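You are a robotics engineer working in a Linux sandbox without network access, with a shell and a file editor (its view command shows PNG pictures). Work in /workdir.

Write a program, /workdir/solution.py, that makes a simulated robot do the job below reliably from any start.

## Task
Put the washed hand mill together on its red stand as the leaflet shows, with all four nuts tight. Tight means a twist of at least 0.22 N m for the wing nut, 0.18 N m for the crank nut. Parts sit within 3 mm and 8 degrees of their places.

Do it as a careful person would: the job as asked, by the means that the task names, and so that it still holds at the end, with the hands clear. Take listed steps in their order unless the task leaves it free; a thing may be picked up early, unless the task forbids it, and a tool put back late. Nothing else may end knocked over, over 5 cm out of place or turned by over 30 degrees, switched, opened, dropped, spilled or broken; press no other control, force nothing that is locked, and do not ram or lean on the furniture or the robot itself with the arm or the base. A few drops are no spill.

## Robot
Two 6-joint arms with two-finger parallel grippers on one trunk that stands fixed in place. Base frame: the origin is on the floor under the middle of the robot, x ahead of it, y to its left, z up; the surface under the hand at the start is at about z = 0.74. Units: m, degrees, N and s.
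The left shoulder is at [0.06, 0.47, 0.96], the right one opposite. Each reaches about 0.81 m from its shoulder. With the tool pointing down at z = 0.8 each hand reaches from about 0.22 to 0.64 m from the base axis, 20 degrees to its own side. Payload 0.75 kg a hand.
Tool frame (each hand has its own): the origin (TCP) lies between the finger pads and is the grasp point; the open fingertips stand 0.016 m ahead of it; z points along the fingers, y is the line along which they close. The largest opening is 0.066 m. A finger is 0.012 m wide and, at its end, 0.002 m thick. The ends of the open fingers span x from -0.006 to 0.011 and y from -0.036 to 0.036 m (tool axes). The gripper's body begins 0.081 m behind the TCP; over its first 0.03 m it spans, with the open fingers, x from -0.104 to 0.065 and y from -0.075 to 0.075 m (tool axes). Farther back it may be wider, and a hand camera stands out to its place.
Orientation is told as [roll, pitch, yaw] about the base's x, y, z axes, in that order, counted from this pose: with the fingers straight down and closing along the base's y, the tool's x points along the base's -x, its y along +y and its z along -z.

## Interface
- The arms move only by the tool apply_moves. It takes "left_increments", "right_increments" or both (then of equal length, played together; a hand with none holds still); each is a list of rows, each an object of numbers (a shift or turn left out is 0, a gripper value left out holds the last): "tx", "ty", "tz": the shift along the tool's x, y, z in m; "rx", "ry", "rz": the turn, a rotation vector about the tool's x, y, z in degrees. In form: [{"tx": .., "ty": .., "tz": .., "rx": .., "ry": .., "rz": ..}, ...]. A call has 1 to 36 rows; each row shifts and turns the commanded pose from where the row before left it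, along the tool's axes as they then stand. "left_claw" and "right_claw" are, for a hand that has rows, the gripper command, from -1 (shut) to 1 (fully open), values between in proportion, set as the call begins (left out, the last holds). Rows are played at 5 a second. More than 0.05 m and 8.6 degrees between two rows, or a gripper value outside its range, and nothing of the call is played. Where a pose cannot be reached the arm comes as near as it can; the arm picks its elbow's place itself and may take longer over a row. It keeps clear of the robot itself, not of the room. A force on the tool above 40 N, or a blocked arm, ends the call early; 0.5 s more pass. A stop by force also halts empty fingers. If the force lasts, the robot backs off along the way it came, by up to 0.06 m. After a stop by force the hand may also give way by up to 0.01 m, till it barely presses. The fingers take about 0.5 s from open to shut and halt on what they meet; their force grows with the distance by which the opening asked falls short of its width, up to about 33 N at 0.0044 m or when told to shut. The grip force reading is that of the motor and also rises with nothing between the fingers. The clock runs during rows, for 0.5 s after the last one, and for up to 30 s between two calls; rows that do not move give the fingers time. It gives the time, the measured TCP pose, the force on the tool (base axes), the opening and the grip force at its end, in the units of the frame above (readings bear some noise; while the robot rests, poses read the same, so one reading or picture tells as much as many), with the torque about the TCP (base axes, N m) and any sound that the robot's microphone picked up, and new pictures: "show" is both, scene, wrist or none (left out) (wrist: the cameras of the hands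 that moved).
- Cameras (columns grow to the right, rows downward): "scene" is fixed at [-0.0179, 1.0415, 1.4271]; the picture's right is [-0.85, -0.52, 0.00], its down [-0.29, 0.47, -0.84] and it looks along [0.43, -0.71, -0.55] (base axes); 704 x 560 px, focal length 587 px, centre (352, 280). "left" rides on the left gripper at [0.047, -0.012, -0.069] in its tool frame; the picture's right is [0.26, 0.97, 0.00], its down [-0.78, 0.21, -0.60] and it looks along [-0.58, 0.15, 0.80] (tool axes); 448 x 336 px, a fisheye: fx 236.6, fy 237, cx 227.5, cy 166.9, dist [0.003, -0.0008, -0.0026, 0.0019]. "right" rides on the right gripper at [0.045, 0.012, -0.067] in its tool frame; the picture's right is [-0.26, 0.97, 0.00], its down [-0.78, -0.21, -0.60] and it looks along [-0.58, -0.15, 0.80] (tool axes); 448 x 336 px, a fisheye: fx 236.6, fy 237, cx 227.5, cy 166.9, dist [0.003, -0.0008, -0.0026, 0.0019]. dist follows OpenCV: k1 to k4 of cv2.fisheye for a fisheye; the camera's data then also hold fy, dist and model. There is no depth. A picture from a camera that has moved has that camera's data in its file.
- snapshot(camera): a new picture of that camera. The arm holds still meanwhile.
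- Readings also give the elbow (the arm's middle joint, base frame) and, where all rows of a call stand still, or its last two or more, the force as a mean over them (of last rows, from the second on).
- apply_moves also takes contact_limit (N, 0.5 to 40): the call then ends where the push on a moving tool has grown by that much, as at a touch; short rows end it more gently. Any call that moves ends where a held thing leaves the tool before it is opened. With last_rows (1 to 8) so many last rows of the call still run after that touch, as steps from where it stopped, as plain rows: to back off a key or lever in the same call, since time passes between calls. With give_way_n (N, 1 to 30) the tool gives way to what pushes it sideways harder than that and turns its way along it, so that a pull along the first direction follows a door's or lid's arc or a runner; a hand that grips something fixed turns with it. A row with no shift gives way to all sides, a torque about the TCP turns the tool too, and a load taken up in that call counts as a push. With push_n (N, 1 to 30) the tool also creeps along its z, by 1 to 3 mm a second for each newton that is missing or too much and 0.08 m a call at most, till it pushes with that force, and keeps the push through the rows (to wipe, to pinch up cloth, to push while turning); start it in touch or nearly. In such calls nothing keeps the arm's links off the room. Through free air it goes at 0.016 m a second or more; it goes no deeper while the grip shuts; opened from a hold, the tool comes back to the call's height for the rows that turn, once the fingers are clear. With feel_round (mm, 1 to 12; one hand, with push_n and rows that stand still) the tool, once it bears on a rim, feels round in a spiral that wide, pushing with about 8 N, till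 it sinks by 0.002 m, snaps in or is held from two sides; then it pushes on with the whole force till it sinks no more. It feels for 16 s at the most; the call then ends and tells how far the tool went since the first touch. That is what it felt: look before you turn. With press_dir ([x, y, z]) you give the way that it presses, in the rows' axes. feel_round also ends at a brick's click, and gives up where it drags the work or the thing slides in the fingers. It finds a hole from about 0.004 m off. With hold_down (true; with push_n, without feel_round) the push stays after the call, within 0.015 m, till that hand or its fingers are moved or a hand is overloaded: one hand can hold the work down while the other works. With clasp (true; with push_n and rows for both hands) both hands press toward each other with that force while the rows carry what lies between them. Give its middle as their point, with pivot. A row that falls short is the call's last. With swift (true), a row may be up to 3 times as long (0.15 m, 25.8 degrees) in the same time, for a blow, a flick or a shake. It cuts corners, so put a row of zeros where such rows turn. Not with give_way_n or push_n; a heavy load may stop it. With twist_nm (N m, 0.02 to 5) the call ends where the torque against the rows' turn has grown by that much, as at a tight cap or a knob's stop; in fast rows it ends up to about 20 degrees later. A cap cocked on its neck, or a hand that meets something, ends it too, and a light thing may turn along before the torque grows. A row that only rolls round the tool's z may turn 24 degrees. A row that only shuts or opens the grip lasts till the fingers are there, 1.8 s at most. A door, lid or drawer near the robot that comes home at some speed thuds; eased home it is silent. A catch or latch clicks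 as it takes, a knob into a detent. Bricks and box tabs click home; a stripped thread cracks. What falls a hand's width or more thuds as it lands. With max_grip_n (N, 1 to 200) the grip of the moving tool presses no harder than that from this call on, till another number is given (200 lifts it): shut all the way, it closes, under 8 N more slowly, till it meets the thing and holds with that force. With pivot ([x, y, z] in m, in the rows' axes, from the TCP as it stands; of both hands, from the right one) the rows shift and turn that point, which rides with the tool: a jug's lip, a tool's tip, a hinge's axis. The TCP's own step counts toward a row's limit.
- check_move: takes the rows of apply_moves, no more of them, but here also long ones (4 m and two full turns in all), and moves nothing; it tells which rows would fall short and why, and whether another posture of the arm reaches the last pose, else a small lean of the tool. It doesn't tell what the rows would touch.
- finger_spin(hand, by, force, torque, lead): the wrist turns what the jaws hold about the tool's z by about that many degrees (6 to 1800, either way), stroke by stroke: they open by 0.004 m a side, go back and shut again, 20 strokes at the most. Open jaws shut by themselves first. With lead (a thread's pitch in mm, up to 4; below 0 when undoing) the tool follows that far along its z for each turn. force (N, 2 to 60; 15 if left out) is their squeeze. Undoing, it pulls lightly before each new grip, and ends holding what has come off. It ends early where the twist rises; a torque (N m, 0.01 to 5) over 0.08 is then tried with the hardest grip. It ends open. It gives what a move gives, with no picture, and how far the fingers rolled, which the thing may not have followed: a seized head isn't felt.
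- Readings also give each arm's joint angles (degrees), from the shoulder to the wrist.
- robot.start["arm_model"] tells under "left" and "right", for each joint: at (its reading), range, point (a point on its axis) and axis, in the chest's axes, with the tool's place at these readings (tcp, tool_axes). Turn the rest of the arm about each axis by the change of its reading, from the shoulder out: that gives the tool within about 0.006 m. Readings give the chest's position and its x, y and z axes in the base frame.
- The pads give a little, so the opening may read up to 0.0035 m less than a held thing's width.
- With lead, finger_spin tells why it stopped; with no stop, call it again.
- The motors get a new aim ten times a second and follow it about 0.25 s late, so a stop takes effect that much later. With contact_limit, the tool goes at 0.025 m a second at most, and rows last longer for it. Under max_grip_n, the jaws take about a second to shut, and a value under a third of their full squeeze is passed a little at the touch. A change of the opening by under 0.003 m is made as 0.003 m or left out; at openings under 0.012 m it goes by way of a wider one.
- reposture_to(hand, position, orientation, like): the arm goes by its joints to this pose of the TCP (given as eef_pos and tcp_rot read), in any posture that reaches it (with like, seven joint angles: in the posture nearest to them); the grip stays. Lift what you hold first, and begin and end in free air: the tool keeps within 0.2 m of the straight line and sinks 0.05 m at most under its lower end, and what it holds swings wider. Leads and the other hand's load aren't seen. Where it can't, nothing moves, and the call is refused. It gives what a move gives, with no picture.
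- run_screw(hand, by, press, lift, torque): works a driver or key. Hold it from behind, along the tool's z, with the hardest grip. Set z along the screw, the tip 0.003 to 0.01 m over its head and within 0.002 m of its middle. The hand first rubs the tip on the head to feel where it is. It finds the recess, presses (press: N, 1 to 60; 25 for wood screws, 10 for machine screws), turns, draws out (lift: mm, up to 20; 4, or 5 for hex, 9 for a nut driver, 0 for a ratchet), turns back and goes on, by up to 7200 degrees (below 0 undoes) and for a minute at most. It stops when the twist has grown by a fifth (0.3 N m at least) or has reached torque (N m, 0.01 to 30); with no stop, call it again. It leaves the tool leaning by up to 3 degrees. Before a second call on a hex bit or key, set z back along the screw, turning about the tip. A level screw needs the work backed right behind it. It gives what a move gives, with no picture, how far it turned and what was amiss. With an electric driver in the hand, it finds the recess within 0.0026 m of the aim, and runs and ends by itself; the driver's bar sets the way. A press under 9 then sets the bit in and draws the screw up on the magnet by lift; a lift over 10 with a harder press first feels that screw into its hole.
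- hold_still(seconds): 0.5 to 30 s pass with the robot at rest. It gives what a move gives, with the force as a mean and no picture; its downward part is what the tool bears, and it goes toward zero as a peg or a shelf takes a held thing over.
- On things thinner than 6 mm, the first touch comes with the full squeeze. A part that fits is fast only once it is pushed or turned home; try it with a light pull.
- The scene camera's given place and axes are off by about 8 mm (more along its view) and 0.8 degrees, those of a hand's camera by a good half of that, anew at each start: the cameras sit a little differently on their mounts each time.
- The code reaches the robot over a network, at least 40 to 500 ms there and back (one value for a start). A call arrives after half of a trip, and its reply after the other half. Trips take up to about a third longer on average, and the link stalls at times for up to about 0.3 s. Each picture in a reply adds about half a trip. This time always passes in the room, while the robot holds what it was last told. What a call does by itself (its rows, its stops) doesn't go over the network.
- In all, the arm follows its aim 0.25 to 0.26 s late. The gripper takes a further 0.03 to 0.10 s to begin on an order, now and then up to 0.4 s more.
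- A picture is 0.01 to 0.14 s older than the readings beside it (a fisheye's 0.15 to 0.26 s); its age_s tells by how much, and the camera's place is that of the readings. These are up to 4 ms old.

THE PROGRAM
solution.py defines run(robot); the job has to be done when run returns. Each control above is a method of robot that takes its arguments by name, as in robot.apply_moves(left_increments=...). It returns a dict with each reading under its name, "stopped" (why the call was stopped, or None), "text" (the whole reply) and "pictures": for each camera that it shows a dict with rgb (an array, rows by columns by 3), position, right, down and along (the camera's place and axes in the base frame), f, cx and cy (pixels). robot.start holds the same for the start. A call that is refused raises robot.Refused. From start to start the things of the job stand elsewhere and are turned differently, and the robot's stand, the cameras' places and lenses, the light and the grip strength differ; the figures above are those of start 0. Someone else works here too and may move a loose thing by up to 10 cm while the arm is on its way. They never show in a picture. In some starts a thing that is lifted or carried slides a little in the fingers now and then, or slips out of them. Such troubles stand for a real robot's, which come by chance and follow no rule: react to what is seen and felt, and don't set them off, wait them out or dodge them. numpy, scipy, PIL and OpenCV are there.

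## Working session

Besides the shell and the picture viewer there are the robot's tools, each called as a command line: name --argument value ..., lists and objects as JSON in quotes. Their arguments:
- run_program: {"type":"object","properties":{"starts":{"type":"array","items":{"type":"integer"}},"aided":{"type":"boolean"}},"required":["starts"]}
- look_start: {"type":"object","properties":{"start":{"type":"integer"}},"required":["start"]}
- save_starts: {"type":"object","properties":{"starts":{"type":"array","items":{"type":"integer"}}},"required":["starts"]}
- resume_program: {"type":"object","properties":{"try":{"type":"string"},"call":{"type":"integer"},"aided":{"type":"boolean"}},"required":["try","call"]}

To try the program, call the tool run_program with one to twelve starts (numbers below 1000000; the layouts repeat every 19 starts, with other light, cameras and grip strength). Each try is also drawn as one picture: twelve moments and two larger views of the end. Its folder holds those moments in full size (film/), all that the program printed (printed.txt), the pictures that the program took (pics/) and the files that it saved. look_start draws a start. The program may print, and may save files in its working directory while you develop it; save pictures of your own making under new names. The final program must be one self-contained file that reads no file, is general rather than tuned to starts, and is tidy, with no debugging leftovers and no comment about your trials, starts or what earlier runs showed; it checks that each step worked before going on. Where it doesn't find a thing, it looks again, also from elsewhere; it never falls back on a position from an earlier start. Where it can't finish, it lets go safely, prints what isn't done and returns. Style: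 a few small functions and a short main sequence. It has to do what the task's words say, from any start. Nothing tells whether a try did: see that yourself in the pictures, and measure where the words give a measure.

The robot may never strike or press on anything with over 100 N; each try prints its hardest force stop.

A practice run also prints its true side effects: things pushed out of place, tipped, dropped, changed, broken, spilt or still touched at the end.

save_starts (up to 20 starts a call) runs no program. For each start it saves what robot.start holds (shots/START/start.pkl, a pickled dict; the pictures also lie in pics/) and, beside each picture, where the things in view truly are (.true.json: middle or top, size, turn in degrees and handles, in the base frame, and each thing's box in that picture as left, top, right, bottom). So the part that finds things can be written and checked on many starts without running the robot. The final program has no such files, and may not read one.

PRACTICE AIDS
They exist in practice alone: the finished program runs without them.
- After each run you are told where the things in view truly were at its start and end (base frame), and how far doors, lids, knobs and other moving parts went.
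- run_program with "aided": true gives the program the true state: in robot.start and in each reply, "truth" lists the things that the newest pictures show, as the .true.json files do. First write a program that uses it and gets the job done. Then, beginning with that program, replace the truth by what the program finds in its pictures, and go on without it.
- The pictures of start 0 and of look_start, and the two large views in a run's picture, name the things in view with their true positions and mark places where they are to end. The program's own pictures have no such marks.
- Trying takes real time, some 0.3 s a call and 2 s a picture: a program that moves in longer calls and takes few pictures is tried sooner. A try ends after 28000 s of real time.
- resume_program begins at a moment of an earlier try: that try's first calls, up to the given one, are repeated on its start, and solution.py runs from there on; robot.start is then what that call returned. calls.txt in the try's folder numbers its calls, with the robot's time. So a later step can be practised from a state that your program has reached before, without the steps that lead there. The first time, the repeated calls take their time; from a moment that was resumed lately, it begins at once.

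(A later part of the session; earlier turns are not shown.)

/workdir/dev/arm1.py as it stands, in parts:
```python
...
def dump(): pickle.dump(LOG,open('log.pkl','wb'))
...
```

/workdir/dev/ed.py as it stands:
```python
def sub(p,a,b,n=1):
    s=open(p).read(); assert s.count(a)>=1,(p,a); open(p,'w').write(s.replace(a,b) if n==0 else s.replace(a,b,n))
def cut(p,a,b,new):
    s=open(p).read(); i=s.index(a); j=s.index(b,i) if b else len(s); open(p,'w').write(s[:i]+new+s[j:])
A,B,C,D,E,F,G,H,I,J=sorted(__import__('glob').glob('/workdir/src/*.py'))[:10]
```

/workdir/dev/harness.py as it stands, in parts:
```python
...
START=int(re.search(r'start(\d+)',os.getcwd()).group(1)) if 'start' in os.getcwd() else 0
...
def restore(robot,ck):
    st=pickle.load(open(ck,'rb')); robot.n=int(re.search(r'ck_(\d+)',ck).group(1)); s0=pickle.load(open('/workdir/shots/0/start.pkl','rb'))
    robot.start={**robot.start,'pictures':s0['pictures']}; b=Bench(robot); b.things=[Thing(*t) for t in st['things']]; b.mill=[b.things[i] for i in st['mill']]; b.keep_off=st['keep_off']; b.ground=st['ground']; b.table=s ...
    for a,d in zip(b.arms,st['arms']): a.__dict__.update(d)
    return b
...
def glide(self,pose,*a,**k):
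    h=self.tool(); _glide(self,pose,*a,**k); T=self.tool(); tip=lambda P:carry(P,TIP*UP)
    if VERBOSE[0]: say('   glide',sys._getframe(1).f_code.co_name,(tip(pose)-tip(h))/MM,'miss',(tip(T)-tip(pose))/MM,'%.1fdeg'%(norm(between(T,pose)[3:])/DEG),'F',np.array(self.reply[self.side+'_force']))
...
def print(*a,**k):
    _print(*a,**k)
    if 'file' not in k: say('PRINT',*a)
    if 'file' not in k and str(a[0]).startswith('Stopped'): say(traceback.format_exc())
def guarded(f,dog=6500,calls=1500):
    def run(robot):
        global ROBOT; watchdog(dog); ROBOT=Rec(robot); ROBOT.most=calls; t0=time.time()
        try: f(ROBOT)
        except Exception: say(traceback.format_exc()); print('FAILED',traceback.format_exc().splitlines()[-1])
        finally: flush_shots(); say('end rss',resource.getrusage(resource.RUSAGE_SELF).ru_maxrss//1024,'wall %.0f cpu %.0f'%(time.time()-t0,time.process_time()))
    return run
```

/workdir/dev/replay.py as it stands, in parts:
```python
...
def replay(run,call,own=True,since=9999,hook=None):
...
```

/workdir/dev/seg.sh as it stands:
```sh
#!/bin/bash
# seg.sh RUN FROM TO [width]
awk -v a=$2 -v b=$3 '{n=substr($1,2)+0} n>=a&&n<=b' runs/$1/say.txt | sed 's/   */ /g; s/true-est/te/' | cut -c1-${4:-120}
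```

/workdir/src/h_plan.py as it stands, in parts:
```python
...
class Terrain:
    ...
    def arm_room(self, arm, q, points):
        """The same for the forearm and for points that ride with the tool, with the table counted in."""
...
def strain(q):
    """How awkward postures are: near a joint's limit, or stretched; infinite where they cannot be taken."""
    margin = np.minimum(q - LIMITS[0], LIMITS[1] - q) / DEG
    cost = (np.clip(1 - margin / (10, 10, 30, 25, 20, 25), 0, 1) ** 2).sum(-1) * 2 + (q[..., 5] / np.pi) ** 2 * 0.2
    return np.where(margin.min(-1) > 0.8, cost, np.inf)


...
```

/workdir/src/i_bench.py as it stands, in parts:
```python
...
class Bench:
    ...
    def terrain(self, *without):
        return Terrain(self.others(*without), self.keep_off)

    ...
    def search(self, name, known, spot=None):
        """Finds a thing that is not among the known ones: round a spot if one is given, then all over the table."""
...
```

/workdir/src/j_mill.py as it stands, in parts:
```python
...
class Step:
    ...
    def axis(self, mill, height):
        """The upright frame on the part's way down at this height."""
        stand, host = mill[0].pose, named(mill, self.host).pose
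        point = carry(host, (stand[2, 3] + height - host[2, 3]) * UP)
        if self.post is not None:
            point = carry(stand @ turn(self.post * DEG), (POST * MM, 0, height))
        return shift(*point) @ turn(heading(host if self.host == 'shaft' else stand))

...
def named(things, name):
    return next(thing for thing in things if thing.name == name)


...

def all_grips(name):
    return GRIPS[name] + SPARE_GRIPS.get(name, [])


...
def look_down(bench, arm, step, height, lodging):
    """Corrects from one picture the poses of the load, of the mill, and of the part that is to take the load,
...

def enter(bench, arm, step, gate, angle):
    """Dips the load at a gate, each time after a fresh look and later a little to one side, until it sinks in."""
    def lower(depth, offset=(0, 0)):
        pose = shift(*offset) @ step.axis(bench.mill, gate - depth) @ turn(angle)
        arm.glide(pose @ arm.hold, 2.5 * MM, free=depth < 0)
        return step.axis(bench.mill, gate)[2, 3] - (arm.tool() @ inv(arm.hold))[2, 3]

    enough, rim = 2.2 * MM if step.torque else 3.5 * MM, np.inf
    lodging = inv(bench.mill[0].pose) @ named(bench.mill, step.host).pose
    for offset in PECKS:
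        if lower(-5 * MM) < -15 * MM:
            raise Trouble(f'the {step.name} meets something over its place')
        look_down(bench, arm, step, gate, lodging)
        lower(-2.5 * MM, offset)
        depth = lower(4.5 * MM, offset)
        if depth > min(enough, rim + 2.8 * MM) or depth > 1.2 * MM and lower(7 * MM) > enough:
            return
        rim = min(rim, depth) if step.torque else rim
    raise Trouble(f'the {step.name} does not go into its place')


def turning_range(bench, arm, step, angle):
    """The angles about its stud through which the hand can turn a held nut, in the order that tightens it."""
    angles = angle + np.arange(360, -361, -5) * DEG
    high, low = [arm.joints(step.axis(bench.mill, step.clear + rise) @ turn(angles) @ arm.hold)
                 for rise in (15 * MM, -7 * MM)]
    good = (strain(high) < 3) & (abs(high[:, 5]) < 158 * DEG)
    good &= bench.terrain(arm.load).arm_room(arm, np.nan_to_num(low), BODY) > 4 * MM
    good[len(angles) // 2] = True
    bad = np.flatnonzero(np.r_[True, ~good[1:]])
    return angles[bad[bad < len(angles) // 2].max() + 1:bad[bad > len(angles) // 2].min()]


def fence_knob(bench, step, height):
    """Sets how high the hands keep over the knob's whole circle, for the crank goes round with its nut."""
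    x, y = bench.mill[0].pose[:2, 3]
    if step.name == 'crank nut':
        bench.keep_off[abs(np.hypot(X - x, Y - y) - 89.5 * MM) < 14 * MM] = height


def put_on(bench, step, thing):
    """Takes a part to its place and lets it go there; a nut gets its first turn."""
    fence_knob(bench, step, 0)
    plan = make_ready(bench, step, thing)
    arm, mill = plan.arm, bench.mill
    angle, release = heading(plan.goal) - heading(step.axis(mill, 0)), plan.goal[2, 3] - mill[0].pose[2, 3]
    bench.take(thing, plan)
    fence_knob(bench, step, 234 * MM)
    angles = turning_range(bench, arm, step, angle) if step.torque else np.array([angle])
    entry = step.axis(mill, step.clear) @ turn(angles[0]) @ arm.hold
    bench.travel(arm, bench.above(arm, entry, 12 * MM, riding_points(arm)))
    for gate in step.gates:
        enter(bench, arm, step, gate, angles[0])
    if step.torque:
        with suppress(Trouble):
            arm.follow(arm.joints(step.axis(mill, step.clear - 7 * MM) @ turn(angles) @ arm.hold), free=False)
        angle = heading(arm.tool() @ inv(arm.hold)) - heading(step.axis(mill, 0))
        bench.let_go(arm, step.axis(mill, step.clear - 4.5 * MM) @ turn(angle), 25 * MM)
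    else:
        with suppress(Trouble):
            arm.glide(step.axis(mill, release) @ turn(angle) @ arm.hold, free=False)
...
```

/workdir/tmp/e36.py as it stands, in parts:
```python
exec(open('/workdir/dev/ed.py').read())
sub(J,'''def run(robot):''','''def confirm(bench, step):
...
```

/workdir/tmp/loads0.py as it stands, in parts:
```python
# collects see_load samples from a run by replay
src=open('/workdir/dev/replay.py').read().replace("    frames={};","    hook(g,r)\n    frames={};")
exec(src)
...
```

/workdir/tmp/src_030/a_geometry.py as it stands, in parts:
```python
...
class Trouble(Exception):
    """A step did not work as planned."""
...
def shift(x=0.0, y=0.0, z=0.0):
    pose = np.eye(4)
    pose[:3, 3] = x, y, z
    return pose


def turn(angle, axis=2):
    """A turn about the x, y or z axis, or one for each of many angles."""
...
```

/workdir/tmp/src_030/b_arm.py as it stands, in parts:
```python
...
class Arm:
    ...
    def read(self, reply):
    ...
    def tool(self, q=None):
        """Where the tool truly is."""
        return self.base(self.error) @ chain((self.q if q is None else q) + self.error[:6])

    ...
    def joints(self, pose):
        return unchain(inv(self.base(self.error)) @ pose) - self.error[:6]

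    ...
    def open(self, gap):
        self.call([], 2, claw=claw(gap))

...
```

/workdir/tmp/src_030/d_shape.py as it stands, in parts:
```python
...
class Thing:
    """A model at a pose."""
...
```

```bash
cd /workdir && grep -n "== install eared\|== install buffer 0" runs/030_start205/say.txt; bash dev/seg.sh 030_start205 335 500 120 | grep -v "glide lower.*\[.* [0-9.]*\] miss\|peck" | awk '/glide lower/{if($6+0>-4.5)next} {print}' | head -48;  echo; bash dev/seg.sh 030_start205 456 500 120 | grep -v "glide\|peck" | head -20
```

```text
310:[317] == install eared plate 
526:[492] == install buffer 0
[335] load eared plate sup 0.56/0.56 [0.0 -0.0 0.0 -0.0 -0.0 -0.0] gap 56.9 te [-33.5 18.6 -0.5] tilt 0 z 130
[335] fit see_mill spacer 1 sup 0.52 [-0.4 0.7 -0.1 -0.0 -0.0 0.0]
[336] glide lower [-2.8 1.5 -4.8] miss [1.3 -0.0 1.8] 0.3deg F [3.6 -2.1 -5.0]
[337] glide lower [-1.4 0.1 -8.8] miss [1.5 -0.0 4.1] 0.4deg F [-5.7 3.5 5.7]
[339] load eared plate sup 0.56/0.57 [0.0 -0.0 -0.0 0.1 0.8 -0.2] gap 56.9 te [-33.8 18.4 0.3] tilt 1 z 125
[339] fit see_mill spacer 1 sup 0.51 [0.3 -0.2 0.0 -0.0 -0.0 0.0]
[341] glide lower [0.3 1.1 -5.6] miss [0.6 -0.6 2.4] 0.2deg F [-0.4 0.5 -2.4]
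[342] glide lower [-0.6 0.6 -4.9] miss [1.4 -0.4 1.0] 0.4deg F [-1.5 1.2 -2.4]
[343] glide put_on [-1.5 0.4 -22.0] miss [4.3 0.1 18.2] 1.5deg F [-14.0 9.0 18.9]
[345] glide withdraw [0.0 0.0 120.0] miss [-0.5 0.9 5.6] 0.9deg F [0.0 -0.3 -1.5]
[347] fit see_mill spacer 2 sup 0.47 [0.3 -0.4 -0.3 -0.0 0.0 0.0]
[347] HEIGHT 23.3 eared plate [1.5 23.3] sup 0.39 te [-33.4 18.0 -1.8] tilt 11 z 115
[349] fit measure eared plate 2 sup 0.41 [-0.1 0.1 -0.5 0.1 0.2 0.0]
[349] ready eared plate (505,208,109 l3) L1.1 g0 t21/24 slide 0
[351] fit take eared plate 1 sup 0.27 [0.8 0.6 -0.1 0.0 0.0 1.9]
[352] glide settle [0.1 -0.3 -8.0] miss [0.8 -0.8 -0.2] 0.2deg F [-0.8 0.8 0.4]
[353] glide take [-0.8 0.8 -13.3] miss [0.3 -0.2 -1.0] 0.1deg F [-1.7 -0.1 2.0]
[354] shut 57.7 of 58.0 True
[355] load eared plate sup 0.24/0.50 SLID [-0.2 0.5 0.4 1.8 8.9 0.9] gap 57.7 te [-32.1 19.2 8.6] tilt 11 z 115
[356] glide withdraw [0.0 0.0 45.0] miss [-3.1 0.8 -9.9] 1.5deg F [0.3 -0.1 -7.7]
[357] glide withdraw [3.1 -0.8 9.9] miss [-1.3 -1.3 -0.4] 0.3deg F [2.6 -1.9 -5.9]
[358] load eared plate sup 0.48/0.54 [-0.7 -0.0 0.6 0.3 -1.2 1.6] gap 57.7 te [-29.8 18.4 7.9] tilt 10 z 159
[361] glide lower [1.2 -0.5 -88.0] miss [0.7 0.2 1.8] 0.2deg F [1.2 -0.6 -3.1]
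[362] load eared plate sup 0.48/0.53 [0.0 0.0 -0.0 -0.0 0.2 -0.0] gap 57.7 te [-32.7 18.4 -1.0] tilt 1 z 129
[362] fit see_mill spacer 1 sup 0.54 [-0.8 0.4 -0.1 -0.0 0.0 -0.0]
[364] glide lower [-0.8 -0.7 -8.4] miss [1.6 -0.2 4.4] 0.5deg F [-5.6 2.9 3.0]
[366] load eared plate sup 0.52/0.55 [-0.1 0.0 -0.1 -0.1 1.1 0.1] gap 57.7 te [-33.3 18.2 0.9] tilt 1 z 123
[366] fit see_mill spacer 1 sup 0.54 [0.2 -0.0 -0.0 -0.0 0.0 0.0]
[368] glide lower [-0.7 1.0 -5.3] miss [1.0 -0.7 3.9] 0.7deg F [-3.5 2.0 3.2]
[370] load eared plate sup 0.54/0.55 [-0.1 0.0 -0.3 -0.2 0.8 0.3] gap 57.7 te [-32.7 18.6 0.3] tilt 1 z 127
[370] fit see_mill spacer 1 sup 0.53 [-0.2 -0.1 -0.1 -0.0 0.0 0.0]
[372] glide lower [-0.7 1.3 -9.0] miss [2.1 -2.1 5.8] 0.9deg F [-0.6 -1.3 -0.7]
[374] load eared plate sup 0.52/0.55 [-0.0 -0.0 -0.0 -0.1 0.6 0.1] gap 57.7 te [-33.0 18.8 -0.3] tilt 1 z 126
[374] fit see_mill spacer 1 sup 0.53 [-0.1 -0.0 -0.1 -0.0 0.0 0.0]
[376] glide lower [0.4 0.8 -7.6] miss [0.8 -0.9 4.6] 0.3deg F [-0.6 0.4 -2.1]
[378] load eared plate sup 0.51/0.55 [-0.0 -0.0 0.0 -0.0 0.4 0.0] gap 57.7 te [-33.5 18.4 -0.0] tilt 1 z 127
[378] fit see_mill spacer 1 sup 0.52 [0.1 0.1 -0.1 -0.0 0.0 0.0]
[380] glide lower [0.7 1.4 -8.8] miss [1.5 -0.5 4.6] 0.6deg F [-1.8 -0.3 -1.7]
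[382] load eared plate sup 0.37/0.55 SLID [0.1 0.0 0.1 0.1 1.2 0.2] gap 57.7 te [-33.3 18.5 1.0] tilt 1 z 125
[382] fit see_mill spacer 1 sup 0.54 [-0.1 -0.1 -0.0 -0.0 0.0 0.0]
[384] glide lower [-0.8 0.2 -7.5] miss [2.8 -0.6 5.5] 0.7deg F [-0.7 0.4 0.6]
[386] load eared plate sup 0.52/0.53 [-0.1 0.0 -0.0 0.0 1.0 0.2] gap 57.7 te [-33.6 18.9 0.0] tilt 1 z 126
[386] fit see_mill spacer 1 sup 0.52 [-0.0 0.2 0.0 -0.0 0.0 0.0]
[388] glide lower [-0.9 -0.1 -6.2] miss [1.2 -0.5 4.1] 0.4deg F [-0.4 0.2 -3.4]
[390] load eared plate sup 0.55/0.55 [0.0 -0.0 0.0 -0.0 0.0 0.0] gap 57.7 te [-33.1 18.7 -0.0] tilt 0 z 126
[390] fit see_mill spacer 1 sup 0.53 [-0.1 -0.2 0.1 -0.0 0.0 0.0]
[392] glide lower [-0.3 -0.6 -8.3] miss [1.5 -0.5 5.5] 0.7deg F [0.4 -0.3 -3.1]
[394] load eared plate sup 0.55/0.55 [-0.0 0.0 -0.0 0.0 0.3 0.1] gap 57.7 te [-33.5 18.2 -0.5] tilt 0 z 125

[456] !! enter Trouble the eared plate does not go into its place
[456] PRINT Starting over, as the eared plate does not go into its place.
[456] recover [None, 'eared plate']
[457] shut 57.7 of 58.0 True
[459] load eared plate sup 0.49/0.54 [-0.1 -0.0 -0.1 0.0 -0.4 0.1] gap 57.7 te [-33.9 18.9 0.0] tilt 0 z 154
[459] ferry eared plate (504,206,149 l0) L3.4 g0 t39/39 -> (640,450,5 l0)
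[463] load eared plate sup 0.54/0.55 [0.2 0.0 0.2 0.0 0.7 -0.0] gap 57.7 te [-4.6 1.9 -0.5] tilt 0 z 33
[469] fit measure eared plate 2 sup 0.63 [0.0 -0.0 -0.0 -0.0 -0.0 0.0]
[469] ready eared plate (641,447,5 l0) L1.2 g0 t16/16 slide 0
[471] fit take eared plate 1 sup 0.62 [-0.2 0.7 0.3 0.0 -0.1 -0.0]
[475] shut 57.7 of 58.0 True
[476] load eared plate sup 0.59/0.59 [-0.3 0.5 -0.3 0.0 0.2 0.1] gap 57.7 te [-4.9 1.9 -1.2] tilt 0 z 9
[480] load eared plate sup 0.57/0.58 [-0.0 -0.0 0.0 -0.0 -1.1 0.0] gap 57.7 te [-4.6 2.6 -0.1] tilt 1 z 37
[485] load eared plate sup 0.55/0.55 [0.0 0.0 0.0 0.0 0.1 -0.0] gap 57.7 te [-3.7 1.5 -0.3] tilt 0 z 128
[485] fit see_mill spacer 1 sup 0.59 [0.5 -0.2 -0.2 -0.0 0.0 -0.1]
[492] fit see_mill spacer 2 sup 0.60 [0.2 -0.2 -0.7 -0.0 0.0 -0.1]
[492] seated 0.2 eared plate [0.9 0.2] sup 0.63 te [-3.3 1.4 0.2] tilt 0 z 95
[492] == install buffer 0
[495] fit measure buffer 2 sup 0.76 [0.0 -0.0 -0.0 -0.0 0.0 0.1]
[495] ready buffer (398,-36,5 l0) L0.8 g0 t8/8 slide 4
```

```bash
cd /workdir && bash dev/seg.sh 030_start208 40 200 120 | grep -v "glide lower.*\[.* [0-9.]*\] miss\|peck\|thing" | awk '/glide lower/{if($6+0>-4.5)next} {print}' | head -40;  echo; bash dev/seg.sh 030_start208 158 200 120 | grep -v "glide\|peck" | head -14
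```

```text
[41] fit measure bush 2 sup 0.72 [-0.0 0.0 0.1 -0.0 -0.0 3.2]
[41] ready bush (561,165,19 l0) L0.4 g0 t8/8 slide 4
[43] fit take bush 1 sup 0.73 [0.4 -0.2 -0.0 -0.0 -0.0 -0.0]
[44] glide settle [1.1 -0.4 -5.7] miss [-0.4 -0.0 -0.0] 0.1deg F [-3.4 1.8 0.6]
[45] glide take [0.4 0.0 -10.5] miss [-1.4 0.6 -1.3] 0.4deg F [-0.6 0.2 0.5]
[46] glide settle [1.4 -0.6 -0.2] miss [1.6 -1.2 -0.0] 0.3deg F [-0.9 0.2 1.2]
[47] glide settle [-1.6 1.2 0.0] miss [-0.1 -0.3 0.4] 0.2deg F [6.1 -2.9 -2.4]
[48] shut 32.8 of 34.0 True
[49] load bush sup 0.75/0.75 [-0.1 0.5 0.1 -0.0 -0.1 0.3] gap 32.8 te [-3.5 3.5 -0.9] tilt 0 z 14
[50] glide withdraw [0.0 0.0 30.0] miss [-0.9 0.3 -3.4] 0.2deg F [0.1 -0.2 -3.4]
[51] load bush sup 0.70/0.71 [-0.0 0.0 0.1 0.0 -0.1 -0.0] gap 32.8 te [-3.6 3.3 -0.6] tilt 0 z 41
[53] glide lower [0.4 0.5 -8.0] miss [1.0 -0.4 1.6] 0.4deg F [0.5 0.1 -1.4]
[54] load bush sup 0.71/0.74 [0.1 -0.0 0.0 0.0 0.1 -0.0] gap 32.5 te [-3.4 2.9 -0.7] tilt 0 z 69
[54] fit see_mill stand 1 sup 0.62 [0.9 0.2 0.3 -0.0 -0.0 0.1]
[56] glide lower [-0.2 -0.3 -7.9] miss [0.8 0.3 1.6] 0.1deg F [-1.0 0.4 4.6]
[59] load bush sup 0.69/0.76 [0.1 0.0 0.1 -0.0 -0.4 0.0] gap 31.9 te [-3.1 2.9 -0.1] tilt 2 z 67
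[59] fit see_mill stand 1 sup 0.64 [-0.0 0.2 0.2 -0.0 -0.0 0.0]
[61] glide lower [0.9 -1.0 -6.1] miss [-0.2 0.1 2.0] 0.1deg F [-2.7 1.9 5.2]
[62] glide lower [0.2 -0.1 -4.5] miss [0.1 0.2 3.3] 0.1deg F [-2.4 1.3 7.5]
[64] load bush sup 0.69/0.74 [0.1 -0.0 -0.0 -0.0 0.3 -0.0] gap 31.9 te [-3.1 2.9 -0.9] tilt 1 z 59
[64] fit see_mill stand 1 sup 0.64 [-0.0 0.2 0.3 -0.0 -0.0 0.0]
[66] glide lower [0.2 0.1 -7.5] miss [0.8 -0.2 5.7] 0.2deg F [-3.4 2.4 11.6]
[68] load bush sup 0.70/0.71 [-0.1 0.1 -0.0 -0.0 0.3 0.0] gap 31.9 te [-3.8 3.4 -0.0] tilt 1 z 58
[68] fit see_mill stand 1 sup 0.62 [0.0 -0.0 0.1 -0.0 -0.0 0.0]
[70] glide lower [0.3 0.1 -5.6] miss [-0.0 -0.2 5.6] 0.1deg F [-1.9 2.4 6.4]
[72] load bush sup 0.71/0.74 [0.1 -0.0 0.0 -0.0 -0.2 -0.0] gap 31.9 te [-2.6 2.8 -0.6] tilt 0 z 58
[72] fit see_mill stand 1 sup 0.62 [-0.0 -0.0 0.2 -0.0 -0.0 -0.0]
[74] glide lower [1.0 -0.9 -6.0] miss [0.0 0.3 5.5] 0.2deg F [-4.5 2.0 9.0]
[76] load bush sup 0.71/0.74 [0.0 -0.0 0.0 -0.0 -0.1 0.0] gap 31.9 te [-3.4 2.7 -0.3] tilt 1 z 59
[76] fit see_mill stand 1 sup 0.63 [0.0 -0.0 0.0 -0.0 -0.0 -0.0]
[78] glide lower [1.2 0.1 -6.4] miss [-0.1 -0.1 5.8] 0.1deg F [-5.0 1.8 7.0]
[80] load bush sup 0.70/0.74 [-0.0 0.0 0.0 -0.0 0.1 0.0] gap 31.9 te [-3.0 2.8 -0.1] tilt 0 z 59
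[80] fit see_mill stand 1 sup 0.62 [-0.1 0.1 -0.1 -0.0 -0.0 0.0]
[82] glide lower [-0.4 -0.4 -6.3] miss [1.0 0.4 6.0] 0.1deg F [-3.2 2.8 8.2]
[84] load bush sup 0.72/0.74 [0.0 -0.0 -0.0 0.0 0.0 -0.0] gap 31.9 te [-3.4 2.7 -0.1] tilt 0 z 59
[84] fit see_mill stand 1 sup 0.62 [-0.0 -0.0 -0.0 0.0 -0.0 -0.0]
[86] glide lower [1.6 -0.8 -6.9] miss [0.3 0.2 6.0] 0.3deg F [-4.9 2.2 10.4]
[88] load bush sup 0.70/0.72 [-0.1 0.0 0.0 -0.0 0.2 0.0] gap 31.9 te [-3.0 2.9 -0.6] tilt 1 z 59
[88] fit see_mill stand 1 sup 0.62 [0.0 0.0 0.1 0.0 -0.0 0.0]
[90] glide lower [-0.0 0.8 -6.8] miss [0.4 -0.7 6.8] 0.1deg F [-4.3 2.5 5.8]

[158] !! enter Trouble the bush does not go into its place
[158] PRINT Starting over, as the bush does not go into its place.
[158] recover [None, 'bush']
[159] shut 31.9 of 34.0 True
[161] load bush sup 0.67/0.70 [-0.3 0.1 -0.3 0.0 0.2 -0.0] gap 31.9 te [-4.3 2.8 0.3] tilt 1 z 81
[161] ferry bush (455,255,84 l0) L0.9 g0 t12/12 -> (300,150,18 l0)
[163] load bush sup 0.70/0.72 [-0.0 -0.0 -0.0 0.0 0.0 -0.0] gap 31.9 te [-4.4 2.8 0.1] tilt 1 z 40
[169] fit measure bush 2 sup 0.72 [-0.1 -0.0 0.1 0.0 -0.0 -2.4]
[169] ready bush (300,149,19 l0) L0.3 g0 t0/0 slide 4
[171] fit take bush 1 sup 0.72 [0.1 0.1 -0.1 0.0 -0.0 0.0]
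[175] shut 32.5 of 34.0 True
[176] load bush sup 0.68/0.70 [-0.4 0.3 0.4 0.1 0.0 -0.4] gap 32.5 te [-3.3 2.7 -0.7] tilt 0 z 14
[178] load bush sup 0.67/0.69 [-0.0 0.0 0.1 0.0 -0.1 -0.0] gap 32.5 te [-3.6 2.3 -0.7] tilt 0 z 41
[181] load bush sup 0.71/0.73 [0.1 -0.0 -0.0 0.0 0.3 -0.0] gap 32.5 te [-3.1 2.6 -0.3] tilt 1 z 68
```

```bash
cd /workdir && cat > tmp/s5.py <<'E'
import glob,re,sys,collections
D=collections.defaultdict(list)
for f in sorted(glob.glob('runs/'+sys.argv[1]+'*/say.txt')):
    name=None;n=0
    for l in open(f):
        m=re.search(r'\] ready ([a-z ]+) \(',l)
        if m or '] end' in l:
            if name: D[name].append(n)
            name=m and m[1]; n=0
        n+='] peck' in l
for k,v in D.items(): print(k,sorted(collections.Counter(v).items()))
E
python3 tmp/s5.py "0[23][0349]"; bash dev/seg.sh 030_start208 181 196 120 | grep -v "see_mill"
```

```text
bush [(0, 15), (1, 20), (2, 20), (3, 1), (4, 2), (5, 1), (7, 1), (15, 1), (26, 1)]
sweeper [(0, 10), (2, 41), (3, 1)]
shaft [(0, 8), (1, 38), (2, 1), (3, 1), (5, 1), (10, 1)]
wing nut [(0, 4), (1, 84), (2, 8), (3, 4), (4, 1), (5, 1)]
guard [(0, 35), (1, 11)]
auger [(0, 5), (2, 40), (3, 1)]
spacer [(0, 9), (1, 103), (2, 9), (3, 1)]
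hopper [(0, 3), (1, 26)]
crank [(0, 3), (2, 25), (9, 1), (25, 1)]
eared plate [(0, 5), (1, 34), (2, 4), (24, 1)]
crank nut [(0, 4), (1, 17), (2, 2), (6, 1), (7, 2), (18, 1), (24, 3)]
buffer [(0, 4), (1, 97), (2, 10), (3, 4)]
round plate [(0, 8), (2, 40)]
[181] load bush sup 0.71/0.73 [0.1 -0.0 -0.0 0.0 0.3 -0.0] gap 32.5 te [-3.1 2.6 -0.3] tilt 1 z 68
[182] glide lower [2.5 -0.7 -1.2] miss [1.1 -0.8 1.2] 0.2deg F [2.8 -2.3 -2.3]
[183] glide lower [-1.1 0.8 -8.2] miss [1.1 -0.5 3.0] 0.2deg F [-1.0 0.7 3.9]
[184] glide lower [-1.1 0.5 -5.5] miss [0.4 -0.1 1.3] 0.2deg F [1.3 -0.3 0.2]
[185] glide lower [-0.4 0.1 3.7] miss [0.2 -0.0 -0.3] 0.0deg F [-0.3 0.6 -3.7]
[185] peck
[186] load bush sup 0.68/0.74 [0.2 0.0 0.1 -0.0 -0.1 0.0] gap 31.9 te [-3.5 3.1 -0.6] tilt 1 z 61
[187] glide lower [-0.1 0.1 -2.2] miss [-0.1 -0.5 -0.2] 0.1deg F [-1.9 1.0 0.0]
[188] glide lower [0.1 0.5 -6.8] miss [0.6 -0.2 4.2] 0.5deg F [-1.5 1.0 6.0]
[189] glide lower [-0.6 0.2 5.3] miss [-0.1 0.1 -0.6] 0.2deg F [0.7 -0.5 -2.8]
[189] peck
[190] load bush sup 0.69/0.74 [0.0 -0.0 0.0 0.0 0.0 -0.0] gap 31.9 te [-3.4 2.9 -0.4] tilt 1 z 61
[191] glide lower [0.0 -0.1 -2.0] miss [0.3 -0.2 1.3] 0.2deg F [-2.2 0.8 -1.6]
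[192] glide lower [-0.3 0.2 -8.3] miss [0.6 -0.2 4.2] 0.2deg F [-2.3 1.6 5.8]
[193] glide lower [-0.6 0.2 5.3] miss [-0.3 0.0 -1.1] 0.2deg F [0.6 -0.5 -2.5]
[193] peck
[194] load bush sup 0.73/0.76 [0.1 -0.0 -0.0 0.0 0.2 -0.0] gap 31.9 te [-2.9 3.0 -0.4] tilt 0 z 61
[195] glide lower [0.5 -0.5 -1.9] miss [-0.4 0.6 0.8] 0.3deg F [-0.1 0.8 0.3]
[196] glide lower [0.4 -0.6 -7.8] miss [0.5 0.4 4.3] 0.1deg F [-2.1 0.8 10.9]
```

```bash
cd /workdir && bash dev/seg.sh 030_start208 197 250 120 | grep -v "see_mill\|peck" | awk '/glide lower/{if($6+0>-4.0)next} {print}' | head -32; ls runs/030_start208/*.jpg | head -4; python3 tmp/sh2.py 030_start208 3 64 68 186 >/dev/null; cat tmp/sh2.py
```

```text
[198] load bush sup 0.74/0.75 [0.1 0.0 0.0 -0.0 -0.3 0.0] gap 31.9 te [-3.1 2.9 -0.0] tilt 0 z 57
[200] glide lower [0.9 0.0 -4.9] miss [-0.8 0.0 4.9] 0.1deg F [-3.0 1.7 3.9]
[202] load bush sup 0.70/0.73 [-0.0 -0.0 0.0 -0.0 -0.2 -0.0] gap 31.9 te [-3.4 2.3 -1.2] tilt 2 z 57
[204] glide lower [0.3 -0.9 -5.4] miss [-0.1 0.8 5.6] 0.1deg F [-2.8 1.9 3.7]
[206] load bush sup 0.68/0.72 [0.0 0.0 -0.0 -0.0 -0.0 -0.0] gap 31.9 te [-3.1 2.5 -0.5] tilt 2 z 59
[208] glide lower [1.5 -1.1 -7.7] miss [-0.3 0.7 7.4] 0.1deg F [-6.0 3.3 7.2]
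[210] load bush sup 0.71/0.73 [0.1 0.0 0.0 0.0 0.1 0.0] gap 31.9 te [-2.9 2.8 -0.7] tilt 1 z 59
[212] glide lower [-0.4 0.6 -7.3] miss [1.0 -0.7 7.0] 0.2deg F [-2.8 1.7 8.1]
[214] load bush sup 0.74/0.75 [0.0 -0.0 0.0 -0.0 0.2 0.0] gap 31.9 te [-3.3 2.7 -0.9] tilt 0 z 59
[216] glide lower [-0.5 -1.2 -7.2] miss [1.4 0.8 5.9] 0.5deg F [-0.2 0.7 10.2]
[218] load bush sup 0.72/0.74 [0.1 0.0 -0.0 0.0 -0.0 0.0] gap 31.6 te [-3.0 2.9 -0.9] tilt 0 z 60
[220] glide lower [1.6 -0.0 -8.2] miss [0.0 -0.8 7.6] 0.4deg F [-4.8 2.1 6.0]
[222] load bush sup 0.67/0.73 [0.1 0.0 0.0 0.0 0.4 0.0] gap 31.6 te [-3.4 2.9 -0.1] tilt 2 z 66
[223] glide lower [-3.5 1.3 -6.7] miss [1.5 -0.3 2.7] 0.4deg F [1.0 -1.4 1.1]
[224] glide lower [-1.5 0.3 -9.7] miss [1.7 -1.0 7.0] 0.8deg F [-1.1 0.9 6.5]
[226] load bush sup 0.64/0.75 [-0.1 0.0 0.0 -0.0 -0.2 0.0] gap 31.6 te [-3.6 3.2 -0.6] tilt 2 z 61
[228] glide lower [0.2 -1.2 -9.0] miss [0.7 0.9 2.8] 0.2deg F [-4.5 1.9 1.3]
[229] glide lower [-1.3 0.5 -5.3] miss [1.2 -0.3 4.0] 0.1deg F [-0.6 0.3 0.7]
[231] load bush sup 0.61/0.72 [-0.0 0.0 -0.0 -0.0 0.0 0.0] gap 31.6 te [-3.8 2.8 -0.4] tilt 2 z 61
[233] glide lower [0.0 2.0 -8.9] miss [0.8 -2.0 7.1] 0.4deg F [-2.7 1.5 8.6]
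[235] load bush sup 0.66/0.73 [0.1 -0.0 0.0 0.0 0.2 -0.0] gap 31.6 te [-3.3 3.5 0.0] tilt 2 z 63
[237] glide lower [-1.7 -0.6 -8.6] miss [2.6 0.1 7.2] 0.7deg F [-2.2 2.3 7.2]
[239] load bush sup 0.64/0.74 [-0.1 0.0 0.0 -0.0 -0.3 0.0] gap 31.6 te [-3.5 3.3 -0.4] tilt 2 z 61
[241] glide lower [0.8 0.3 -9.4] miss [-1.4 0.1 0.8] 0.5deg F [-0.7 0.2 -0.7]
[242] glide put_on [-0.5 0.3 -3.3] miss [0.5 -0.2 0.6] 0.0deg F [2.9 -1.7 -1.9]
[244] glide withdraw [0.0 0.0 30.0] miss [1.2 -0.6 1.5] 0.1deg F [0.0 0.1 -0.8]
[246] seated 1.1 bush [0.3 1.1] sup 0.83 te [-3.3 2.9 -1.1] tilt 0 z 46
[246] == install shaft 
[248] fit measure shaft 2 sup 0.58 [0.5 0.9 1.0 -0.1 -0.1 -0.5]
[248] fit measure shaft 2 sup 0.58 [-0.0 -0.0 0.0 -0.0 -0.0 -0.2]
[248] ready shaft (542,74,80 l0) L0.7 g0 t16/16 slide 0
[250] fit take shaft 1 sup 0.61 [0.9 -0.4 0.0 0.1 0.0 2.2]
runs/030_start208/shots_0041.jpg
runs/030_start208/shots_0132.jpg
runs/030_start208/shots_0222.jpg
runs/030_start208/shots_0288.jpg
exec(open('/workdir/dev/rec.py').read()); import numpy as np,cv2
L=readlog(f'/workdir/runs/{sys.argv[1]}/log.pkl')
cv2.imwrite('tmp/sheet.jpg',sheet([label(np.array(list(L[int(n)][2]['pictures'].values())[0]['rgb']),n) for n in sys.argv[3:]],int(sys.argv[2]))[...,::-1])
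```

```bash
cd /workdir && grep -n "HEIGHT.*bush" runs/0*/say.txt | cut -c1-160 | head; grep -n "'bush', 32" runs/02[1-9]*/src/j_mill.py | awk -F: '{print substr($1,6,3),$3}' | sort -u; python3 tmp/s5.py "02[12]" | head -3; cat src/b_arm.py | sed -n 60,191p
```

```text
runs/022_start130/say.txt:58:[79] HEIGHT 8.9 bush [0.6 8.9] sup 0.74 true-est [2.0 0.8 -0.8] tilt 1 z 54
runs/023_start140/say.txt:45:[64] HEIGHT 9.7 bush [1.4 9.7] sup 0.71 true-est [-6.9 2.1 -1.6] tilt 2 z 54
runs/024_start153/say.txt:128:[77] HEIGHT 10.3 bush [0.6 10.3] sup 0.66 true-est [1.5 -1.8 -0.4] tilt 1 z 56
runs/024_start161/say.txt:123:[73] HEIGHT 13.4 bush [0.4 13.4] sup 0.60 true-est [-2.9 2.0 -0.0] tilt 1 z 59
021     Step('bush', 32, [50], 50, slide=6),
022     Step('bush', 32, [50], 50, slide=6),
023     Step('bush', 32, [50], 50, slide=6),
024     Step('bush', 32, [50], 50, slide=6),
026     Step('bush', 32, [50, 43], 50, slide=6),
027     Step('bush', 32, [50, 43], 50, slide=6),
028     Step('bush', 32, [50, 43], 50, slide=6),
029     Step('bush', 32, [50, 43], 50, slide=6),
bush [(0, 8), (1, 21), (2, 3)]
shaft [(0, 6), (1, 14), (3, 2), (6, 1), (18, 2)]
sweeper [(0, 2), (2, 15)]
    """One arm. `error` holds what calibration finds: joint offsets, the camera's mount, the shoulder's place.
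    `order` is the posture that the motors are believed to aim at, with a variance of `doubt` times their jitter's.
    `load` is the thing in its fingers, taken from `source` with `grip`; `grasp` is the tool's pose in the load's
    frame as it was taken or has since slipped to, and `hold` is the same as the newest picture shows it."""

    def __init__(self, robot, side):
        self.robot, self.side = robot, side
        self.outward = 1 if side == 'left' else -1
        self.shoulder = shift(0.06, 0.47 * self.outward, 0.96)
        self.error = np.zeros(len(ERROR_SPREAD))
        self.load = self.source = self.grip = self.grasp = self.hold = self.wood = None
        self.read(robot.start)
        self.order, self.doubt = self.q + lead(self.q), 3.5
        self.mount = inv(self.shoulder @ chain(self.q)) @ picture_pose(robot.start['pictures'][side])

    def read(self, reply):
        pose = shift(*reply[self.side + '_eef_pos'])
        pose[:3, :3] = Rotation.from_euler('xyz', reply[self.side + '_tcp_rot'], degrees=True).as_matrix()
        angles = np.delete(np.radians(reply[self.side + '_joint angles']), 2)
        angles[[0, 3, 5]] *= -self.outward
        self.q = self.blend(angles, pose @ turn(np.pi, 1))
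        self.gap = reply[self.side + '_finger_gap']
        self.reply = reply

    def blend(self, q, pose):
        """The joint angles that agree best with both the angles and the tool pose as read."""
        here, weight = chain(q), np.array([3, 3, 3, 1, 1, 1])
        slope = np.array([between(here, there) for there in chain(q + 1e-5 * np.eye(6))]) * weight / 1e-5
        miss = between(self.shoulder @ here, pose) * weight
        return q + np.linalg.solve(slope @ slope.T + np.eye(6), slope @ miss)

    def base(self, error):
        return self.shoulder @ motion(np.r_[error[12:], 0])

    def tool(self, q=None):
        """Where the tool truly is."""
        return self.base(self.error) @ chain((self.q if q is None else q) + self.error[:6])

    def camera(self, q, error):
        return self.base(error) @ chain(q + error[:6]) @ self.mount @ motion(error[6:12])

    def joints(self, pose):
        return unchain(inv(self.base(self.error)) @ pose) - self.error[:6]

    def reachable(self, q):
        low, high = np.minimum(LIMITS[0], self.q - 2 * DEG), np.maximum(LIMITS[1], self.q + 2 * DEG)
        return np.all((q > low) & (q < high), axis=-1)

    def bearing(self, point):
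        return np.arctan2(point[1] - self.shoulder[1, 3], point[0] - self.shoulder[0, 3])

    def call(self, orders, rest=0, claw=None, **options):
        """Plays joint orders as rows, then some rows at rest."""
        poses = chain(np.array([self.order, *orders]))
        steps = [between(a, b) / np.repeat([1, DEG], 3) for a, b in zip(poses, poses[1:])] + [np.zeros(6)] * rest
        rows = [dict(zip(('tx', 'ty', 'tz', 'rx', 'ry', 'rz'), step.tolist())) for step in steps]
        if claw is not None:
            options[self.side + '_claw'] = float(claw)
        self.order = orders[-1] if len(orders) else self.order
        for first in range(0, len(rows), 36):
            wanted = {k: v for k, v in options.items() if k != 'show' or first + 36 >= len(rows)}
            self.read(self.robot.apply_moves(**{self.side + '_increments': rows[first:first + 36]}, **wanted))
            if self.reply['stopped'] or 'out of reach' in self.reply['text']:
                self.order, self.doubt = self.q + lead(self.q), 3.5
                raise Trouble(f"the {self.side} arm was stopped ({self.reply['stopped'] or 'out of reach'})")

    def follow(self, path, pace=40 * MM, rest=1, free=True, **options):
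        """Goes through joint postures, with at most `pace` a row. In free air it learns from its miss."""
        orders, last, side = [self.order], self.q, np.zeros(6)
        for q in path:
            side, before = np.where(abs(q - last) > 0.03 * DEG, np.sign(q - last), side), side
            if any(side != before):
                orders += spaced(orders[-1], last + lead(last, side), 40 * MM)
            orders, last = orders + spaced(orders[-1], q + lead(q, side), pace), q
        self.doubt += (0.2 + 0.3 * abs(last - self.q)[:5].max()) ** 2
        self.call(orders[1:], rest, **options)
        if free:
            gain = self.doubt / (self.doubt + np.where(side, 1, 3))
            self.order, self.doubt = self.order + gain * (self.q - last), self.doubt * (1 - gain)

    def glide(self, pose, pace=6 * MM, **options):
        """Goes to a pose along a straight line."""
        here = self.tool()
        step = between(here, pose)
        count = int(max(norm(step[:3]) / (10 * MM), norm(step[3:]) / (6 * DEG))) + 1
        path = self.joints(np.array([here @ motion(step * (k + 1) / count) for k in range(count)]))
        if not self.reachable(path).all():
            raise Trouble(f'the {self.side} arm cannot reach that far')
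        self.follow(path, pace, **options)

    def settle(self, pose, level, upright, tries=5):
        """Goes to a pose until the fingertips are within these distances of their place."""
        for _ in range(tries):
            miss = carry(self.tool(), TIP * UP) - carry(pose, TIP * UP)
            if norm(miss[:2]) < level and abs(miss[2]) < upright:
                return
            if miss[2] > 3 * MM and self.reply[self.side + '_force'][2] > 14:
                self.doubt = 3.5
                raise Trouble(f'the {self.side} hand has come down on something')
            self.glide(pose)

    def roll(self, angle, pace=20 * DEG, **options):
        """Turns the last joint alone."""
        self.call(np.linspace(self.order, self.order + angle * ROLL, int(abs(angle) / pace) + 2)[1:], **options)

    @contextmanager
    def pressing(self, force):
        """Lets the soft joints press with a force on what the fingers hold."""
        levers = (self.tool(self.q + 1e-5 * np.eye(6)) - self.tool())[:, :3, 3] / 1e-5
        offset, shares = levers @ force / STIFFNESS, np.array([[0.3], [0.7], [1.0]])
        self.call(self.order + shares * offset)
        yield
        self.call(self.order - shares * offset)

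    def twist(self):
        """The torque against a forward roll."""
        return -self.tool()[:3, 2] @ self.reply[self.side + '_moment']

    def open(self, gap):
        self.call([], 2, claw=claw(gap))

    def holds(self, grip):
        """Whether the fingers are held apart by something as wide as the grip."""
        return max(grip.width - 5 * MM, 0.5 * MM) < self.gap < grip.width + 3 * MM

    def shut(self, grip):
        self.call([], 3, claw=-1, max_grip_n=grip.squeeze)
        return self.holds(grip)

    def look(self):
        self.call([], 1, show='wrist')
        return View(self)
```

```bash
cd /workdir && cat > tmp/e37.py <<'E'
exec(open('/workdir/dev/ed.py').read())
cut(J,'def enter(bench','def fence_knob','''def turning_range(bench, arm, step, angle):
    """The angles about its axis through which the hand can turn the load, in the order that tightens a nut."""
    angles = angle + np.arange(360, -361, -5) * DEG
    high, low = [arm.joints(step.axis(bench.mill, height) @ turn(angles) @ arm.hold)
                 for height in (step.clear + 15 * MM, step.gates[-1] - 7 * MM)]
    good = (strain(high) < 3) & (abs(high[:, 5]) < 158 * DEG)
    good &= bench.terrain(arm.load).arm_room(arm, np.nan_to_num(low), BODY) > 4 * MM
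    good[len(angles) // 2] = True
    bad = np.flatnonzero(np.r_[True, ~good[1:]])
    return angles[bad[bad < len(angles) // 2].max() + 1:bad[bad > len(angles) // 2].min()]


def enter(bench, arm, step, gate, angle):
    """Dips the load at a gate until it sinks in: each time after a fresh look, and later a little to one side and,
    if its place allows, with a twist to and fro."""
    def lower(depth, offset=(0, 0), turned=angle):
        pose = shift(*offset) @ step.axis(bench.mill, gate - depth) @ turn(turned)
        arm.glide(pose @ arm.hold, 2.5 * MM, free=depth < 0)
        return step.axis(bench.mill, gate)[2, 3] - (arm.tool() @ inv(arm.hold))[2, 3]

    enough, rim = 2.2 * MM if step.torque else 3.5 * MM, np.inf
    lodging = inv(bench.mill[0].pose) @ named(bench.mill, step.host).pose
    for count, offset in enumerate(PECKS):
        if lower(-5 * MM) < -15 * MM:
            raise Trouble(f'the {step.name} meets something over its place')
        look_down(bench, arm, step, gate, lodging)
        lower(-2.5 * MM, offset)
        depth = lower(4.5 * MM, offset)
        if depth < enough and count % 2 and len(step.turns) >= 6 and not step.torque:
            twist = min(10 + 5 * count, 25) * DEG
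            for turned in [*turning_range(bench, arm, step, angle)[[0, -1]].clip(angle - twist, angle + twist), angle]:
                depth = lower(4.5 * MM, offset, turned)
        if depth > min(enough, rim + 2.8 * MM) or depth > 1.2 * MM and lower(7 * MM) > enough:
            return
        rim = min(rim, depth) if step.torque else rim
    raise Trouble(f'the {step.name} does not go into its place')


''')
E
python3 tmp/e37.py; cat solution.py; cat > dev/mkstate.py <<'E'
# mkstate.py RUN CALL: state of a logged try at a call -> tmp/state_START.pkl (for resume scripts; see restore_state)
exec(open('/workdir/dev/replay.py').read())
g,b,fr,L=replay(sys.argv[1],int(sys.argv[2]))
st=dict(n=int(sys.argv[2]),things=[(t.name,t.pose) for t in b.things],mill=[b.things.index(t) for t in b.mill],keep_off=b.keep_off,ground=b.ground,table=b.table,
  arms=[{k:getattr(a,k) for k in 'error doubt order mount wood source grasp hold'.split()} for a in b.arms],
  loads=[a.load and (b.things.index(a.load),g['all_grips'](a.load.name).index(a.grip)) for a in b.arms],
  frames={f:{k:v for k,v in d.items() if isinstance(v,(float,int,np.ndarray))} for f,d in fr.items() if f not in('replay','<module>')})
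pickle.dump(st,open('/workdir/tmp/state_%s.pkl'%sys.argv[1].split('start')[1],'wb')); print(list(fr))
E
cat >> dev/harness.py <<'E'
def restore_state(robot):
    st=pickle.load(open(f'/workdir/tmp/state_{START}.pkl','rb')); pickle.dump(st,open(f'ck_{st["n"]}.pkl','wb')); b=restore(robot,f'ck_{st["n"]}.pkl')
    for a,l in zip(b.arms,st['loads']):
        if l: a.load=b.things[l[0]]; a.grip=all_grips(a.load.name)[l[1]]
    return b,st['frames']
E
python3 dev/mkstate.py 030_start208 62
```

```text
exec(open('/workdir/dev/rec.py').read())
import numpy as np
def run(robot):
    L=readlog('/workdir/runs/030_start204/log.pkl')
    for n,size in ((136,2),(137,2),(138,3)):
        k=dict(L[n][1]); rows=k.pop('left_increments'); k['show']='wrist'
        for i in range(0,len(rows),size):
            r=robot.apply_moves(left_increments=rows[i:i+size],**k)
            print(n,i,np.round(np.array(r['left_eef_pos'])*1e3,1),r['left_force'],[(t['name'][-5:],[int(1e3*x) for x in t['centre']],t.get('tilt')) for t in r['truth'] if t['name'][-5:] in('shaft','eeper',' bush')])
['replay', 'install', 'put_on', 'enter', 'lower', 'glide', 'follow', 'call', 'apply_moves']
```

```bash
cd /workdir && python3 dev/mkstate.py 030_start196 947; cat > solution.py <<'E'
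exec(open('/workdir/dev/harness.py').read())
def main(robot):
    b,fr=restore_state(robot); arm=next(a for a in b.arms if a.load); step=named(STEPS,arm.load.name); angle=fr['enter']['angle']
    for k in range(7 if step.name=='bush' else 1):
        for gate in step.gates[k==0:]:
            n=robot.n
            try: enter(b,arm,step,gate,angle); print('in',gate,robot.n-n)
            except Trouble as t: print(t,gate)
        arm.glide(step.axis(b.mill,step.seat+4*MM)@turn(angle)@arm.hold,free=False); print('depth %.1f'%(step.offset(b.mill,Thing(step.name,arm.tool()@inv(arm.hold)))[1]/MM))
        arm.glide(step.axis(b.mill,step.clear+10*MM)@turn(angle)@arm.hold)
run=guarded(main,1500,1300)
E
```

```text
['replay', 'install', 'put_on', 'enter', 'lower', 'glide', 'follow', 'call', 'apply_moves']
```

resume_program --try "030_start208" --call 62 --aided true

```text
start 208: the program ran to its end; ended at 341 s after 99 calls; force stops 0; side effects: pm bush is still touched; picture: runs/032_start208/film.png
truly, at the start (base frame, m): flanged bush middle [0.558, 0.168, 0.754], turned -118.0 degrees; mill shaft middle [0.54, 0.077, 0.825], turned -90.0 degrees; meal sweeper middle [0.416, 0.08, 0.751], turned 79.0 degrees; round grinding plate middle [0.295, 0.283, 0.749], turned -39.0 degrees; feed auger middle [0.461, -0.235, 0.76], turned 90.0 degrees; guard ring middle [0.397, 0.702, 0.76], turned 26.0 degrees; three-eared grinding plate middle [0.455, 0.471, 0.749], turned 19.0 degrees; brass spacer middle [0.352, -0.107, 0.753], turned -138.0 degrees; rubber buffer middle [0.636, 0.203, 0.744], turned -86.0 degrees; brass spacer middle [0.27, -0.081, 0.753], turned -117.0 degrees; rubber buffer middle [0.585, -0.182, 0.744], turned 100.0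 degrees; brass spacer middle [0.366, -0.212, 0.753], turned 72.0 degrees; rubber buffer middle [0.452, -0.285, 0.744], turned -165.0 degrees; mill hopper middle [0.574, 0.755, 0.775], turned 169.0 degrees; mill crank middle [0.483, -0.114, 0.77], turned 61.0 degrees; wing nut middle [0.302, 0.475, 0.749], turned -42.0 degrees
truly, at the end (base frame, m): flanged bush middle [0.451, 0.259, 0.814], turned -102.0 degrees; mill shaft middle [0.54, 0.077, 0.825], turned -90.0 degrees; meal sweeper middle [0.416, 0.08, 0.751], turned 79.0 degrees; round grinding plate middle [0.295, 0.283, 0.749], turned -39.0 degrees; feed auger middle [0.461, -0.235, 0.76], turned 90.0 degrees; guard ring middle [0.397, 0.702, 0.76], turned 26.0 degrees; three-eared grinding plate middle [0.455, 0.471, 0.749], turned 19.0 degrees; brass spacer middle [0.352, -0.107, 0.753], turned -138.0 degrees; rubber buffer middle [0.636, 0.203, 0.744], turned -86.0 degrees; brass spacer middle [0.27, -0.081, 0.753], turned -117.0 degrees; rubber buffer middle [0.585, -0.182, 0.744], turned 100.0 degrees; brass spacer middle [0.366, -0.212, 0.753], turned 72.0 degrees; rubber buffer middle [0.452, -0.285, 0.744], turned -165.0 degrees; mill hopper middle [0.574, 0.755, 0.775], turned 169.0 degrees; mill crank middle [0.483, -0.114, 0.77], turned 61.0 degrees; wing nut middle [0.302, 0.475, 0.749], turned -42.0 degrees
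in 0.043000000000000003 4
depth 0.3
in 0.05 4
in 0.043000000000000003 5
depth 4.9
in 0.05 4
in 0.043000000000000003 4
depth 3.9
in 0.05 5
in 0.043000000000000003 11
depth 7.0
in 0.05 11
in 0.043000000000000003 5
depth 5.3
in 0.05 5
in 0.043000000000000003 5
depth 5.2
in 0.05 11
in 0.043000000000000003 11
depth 7.0
```

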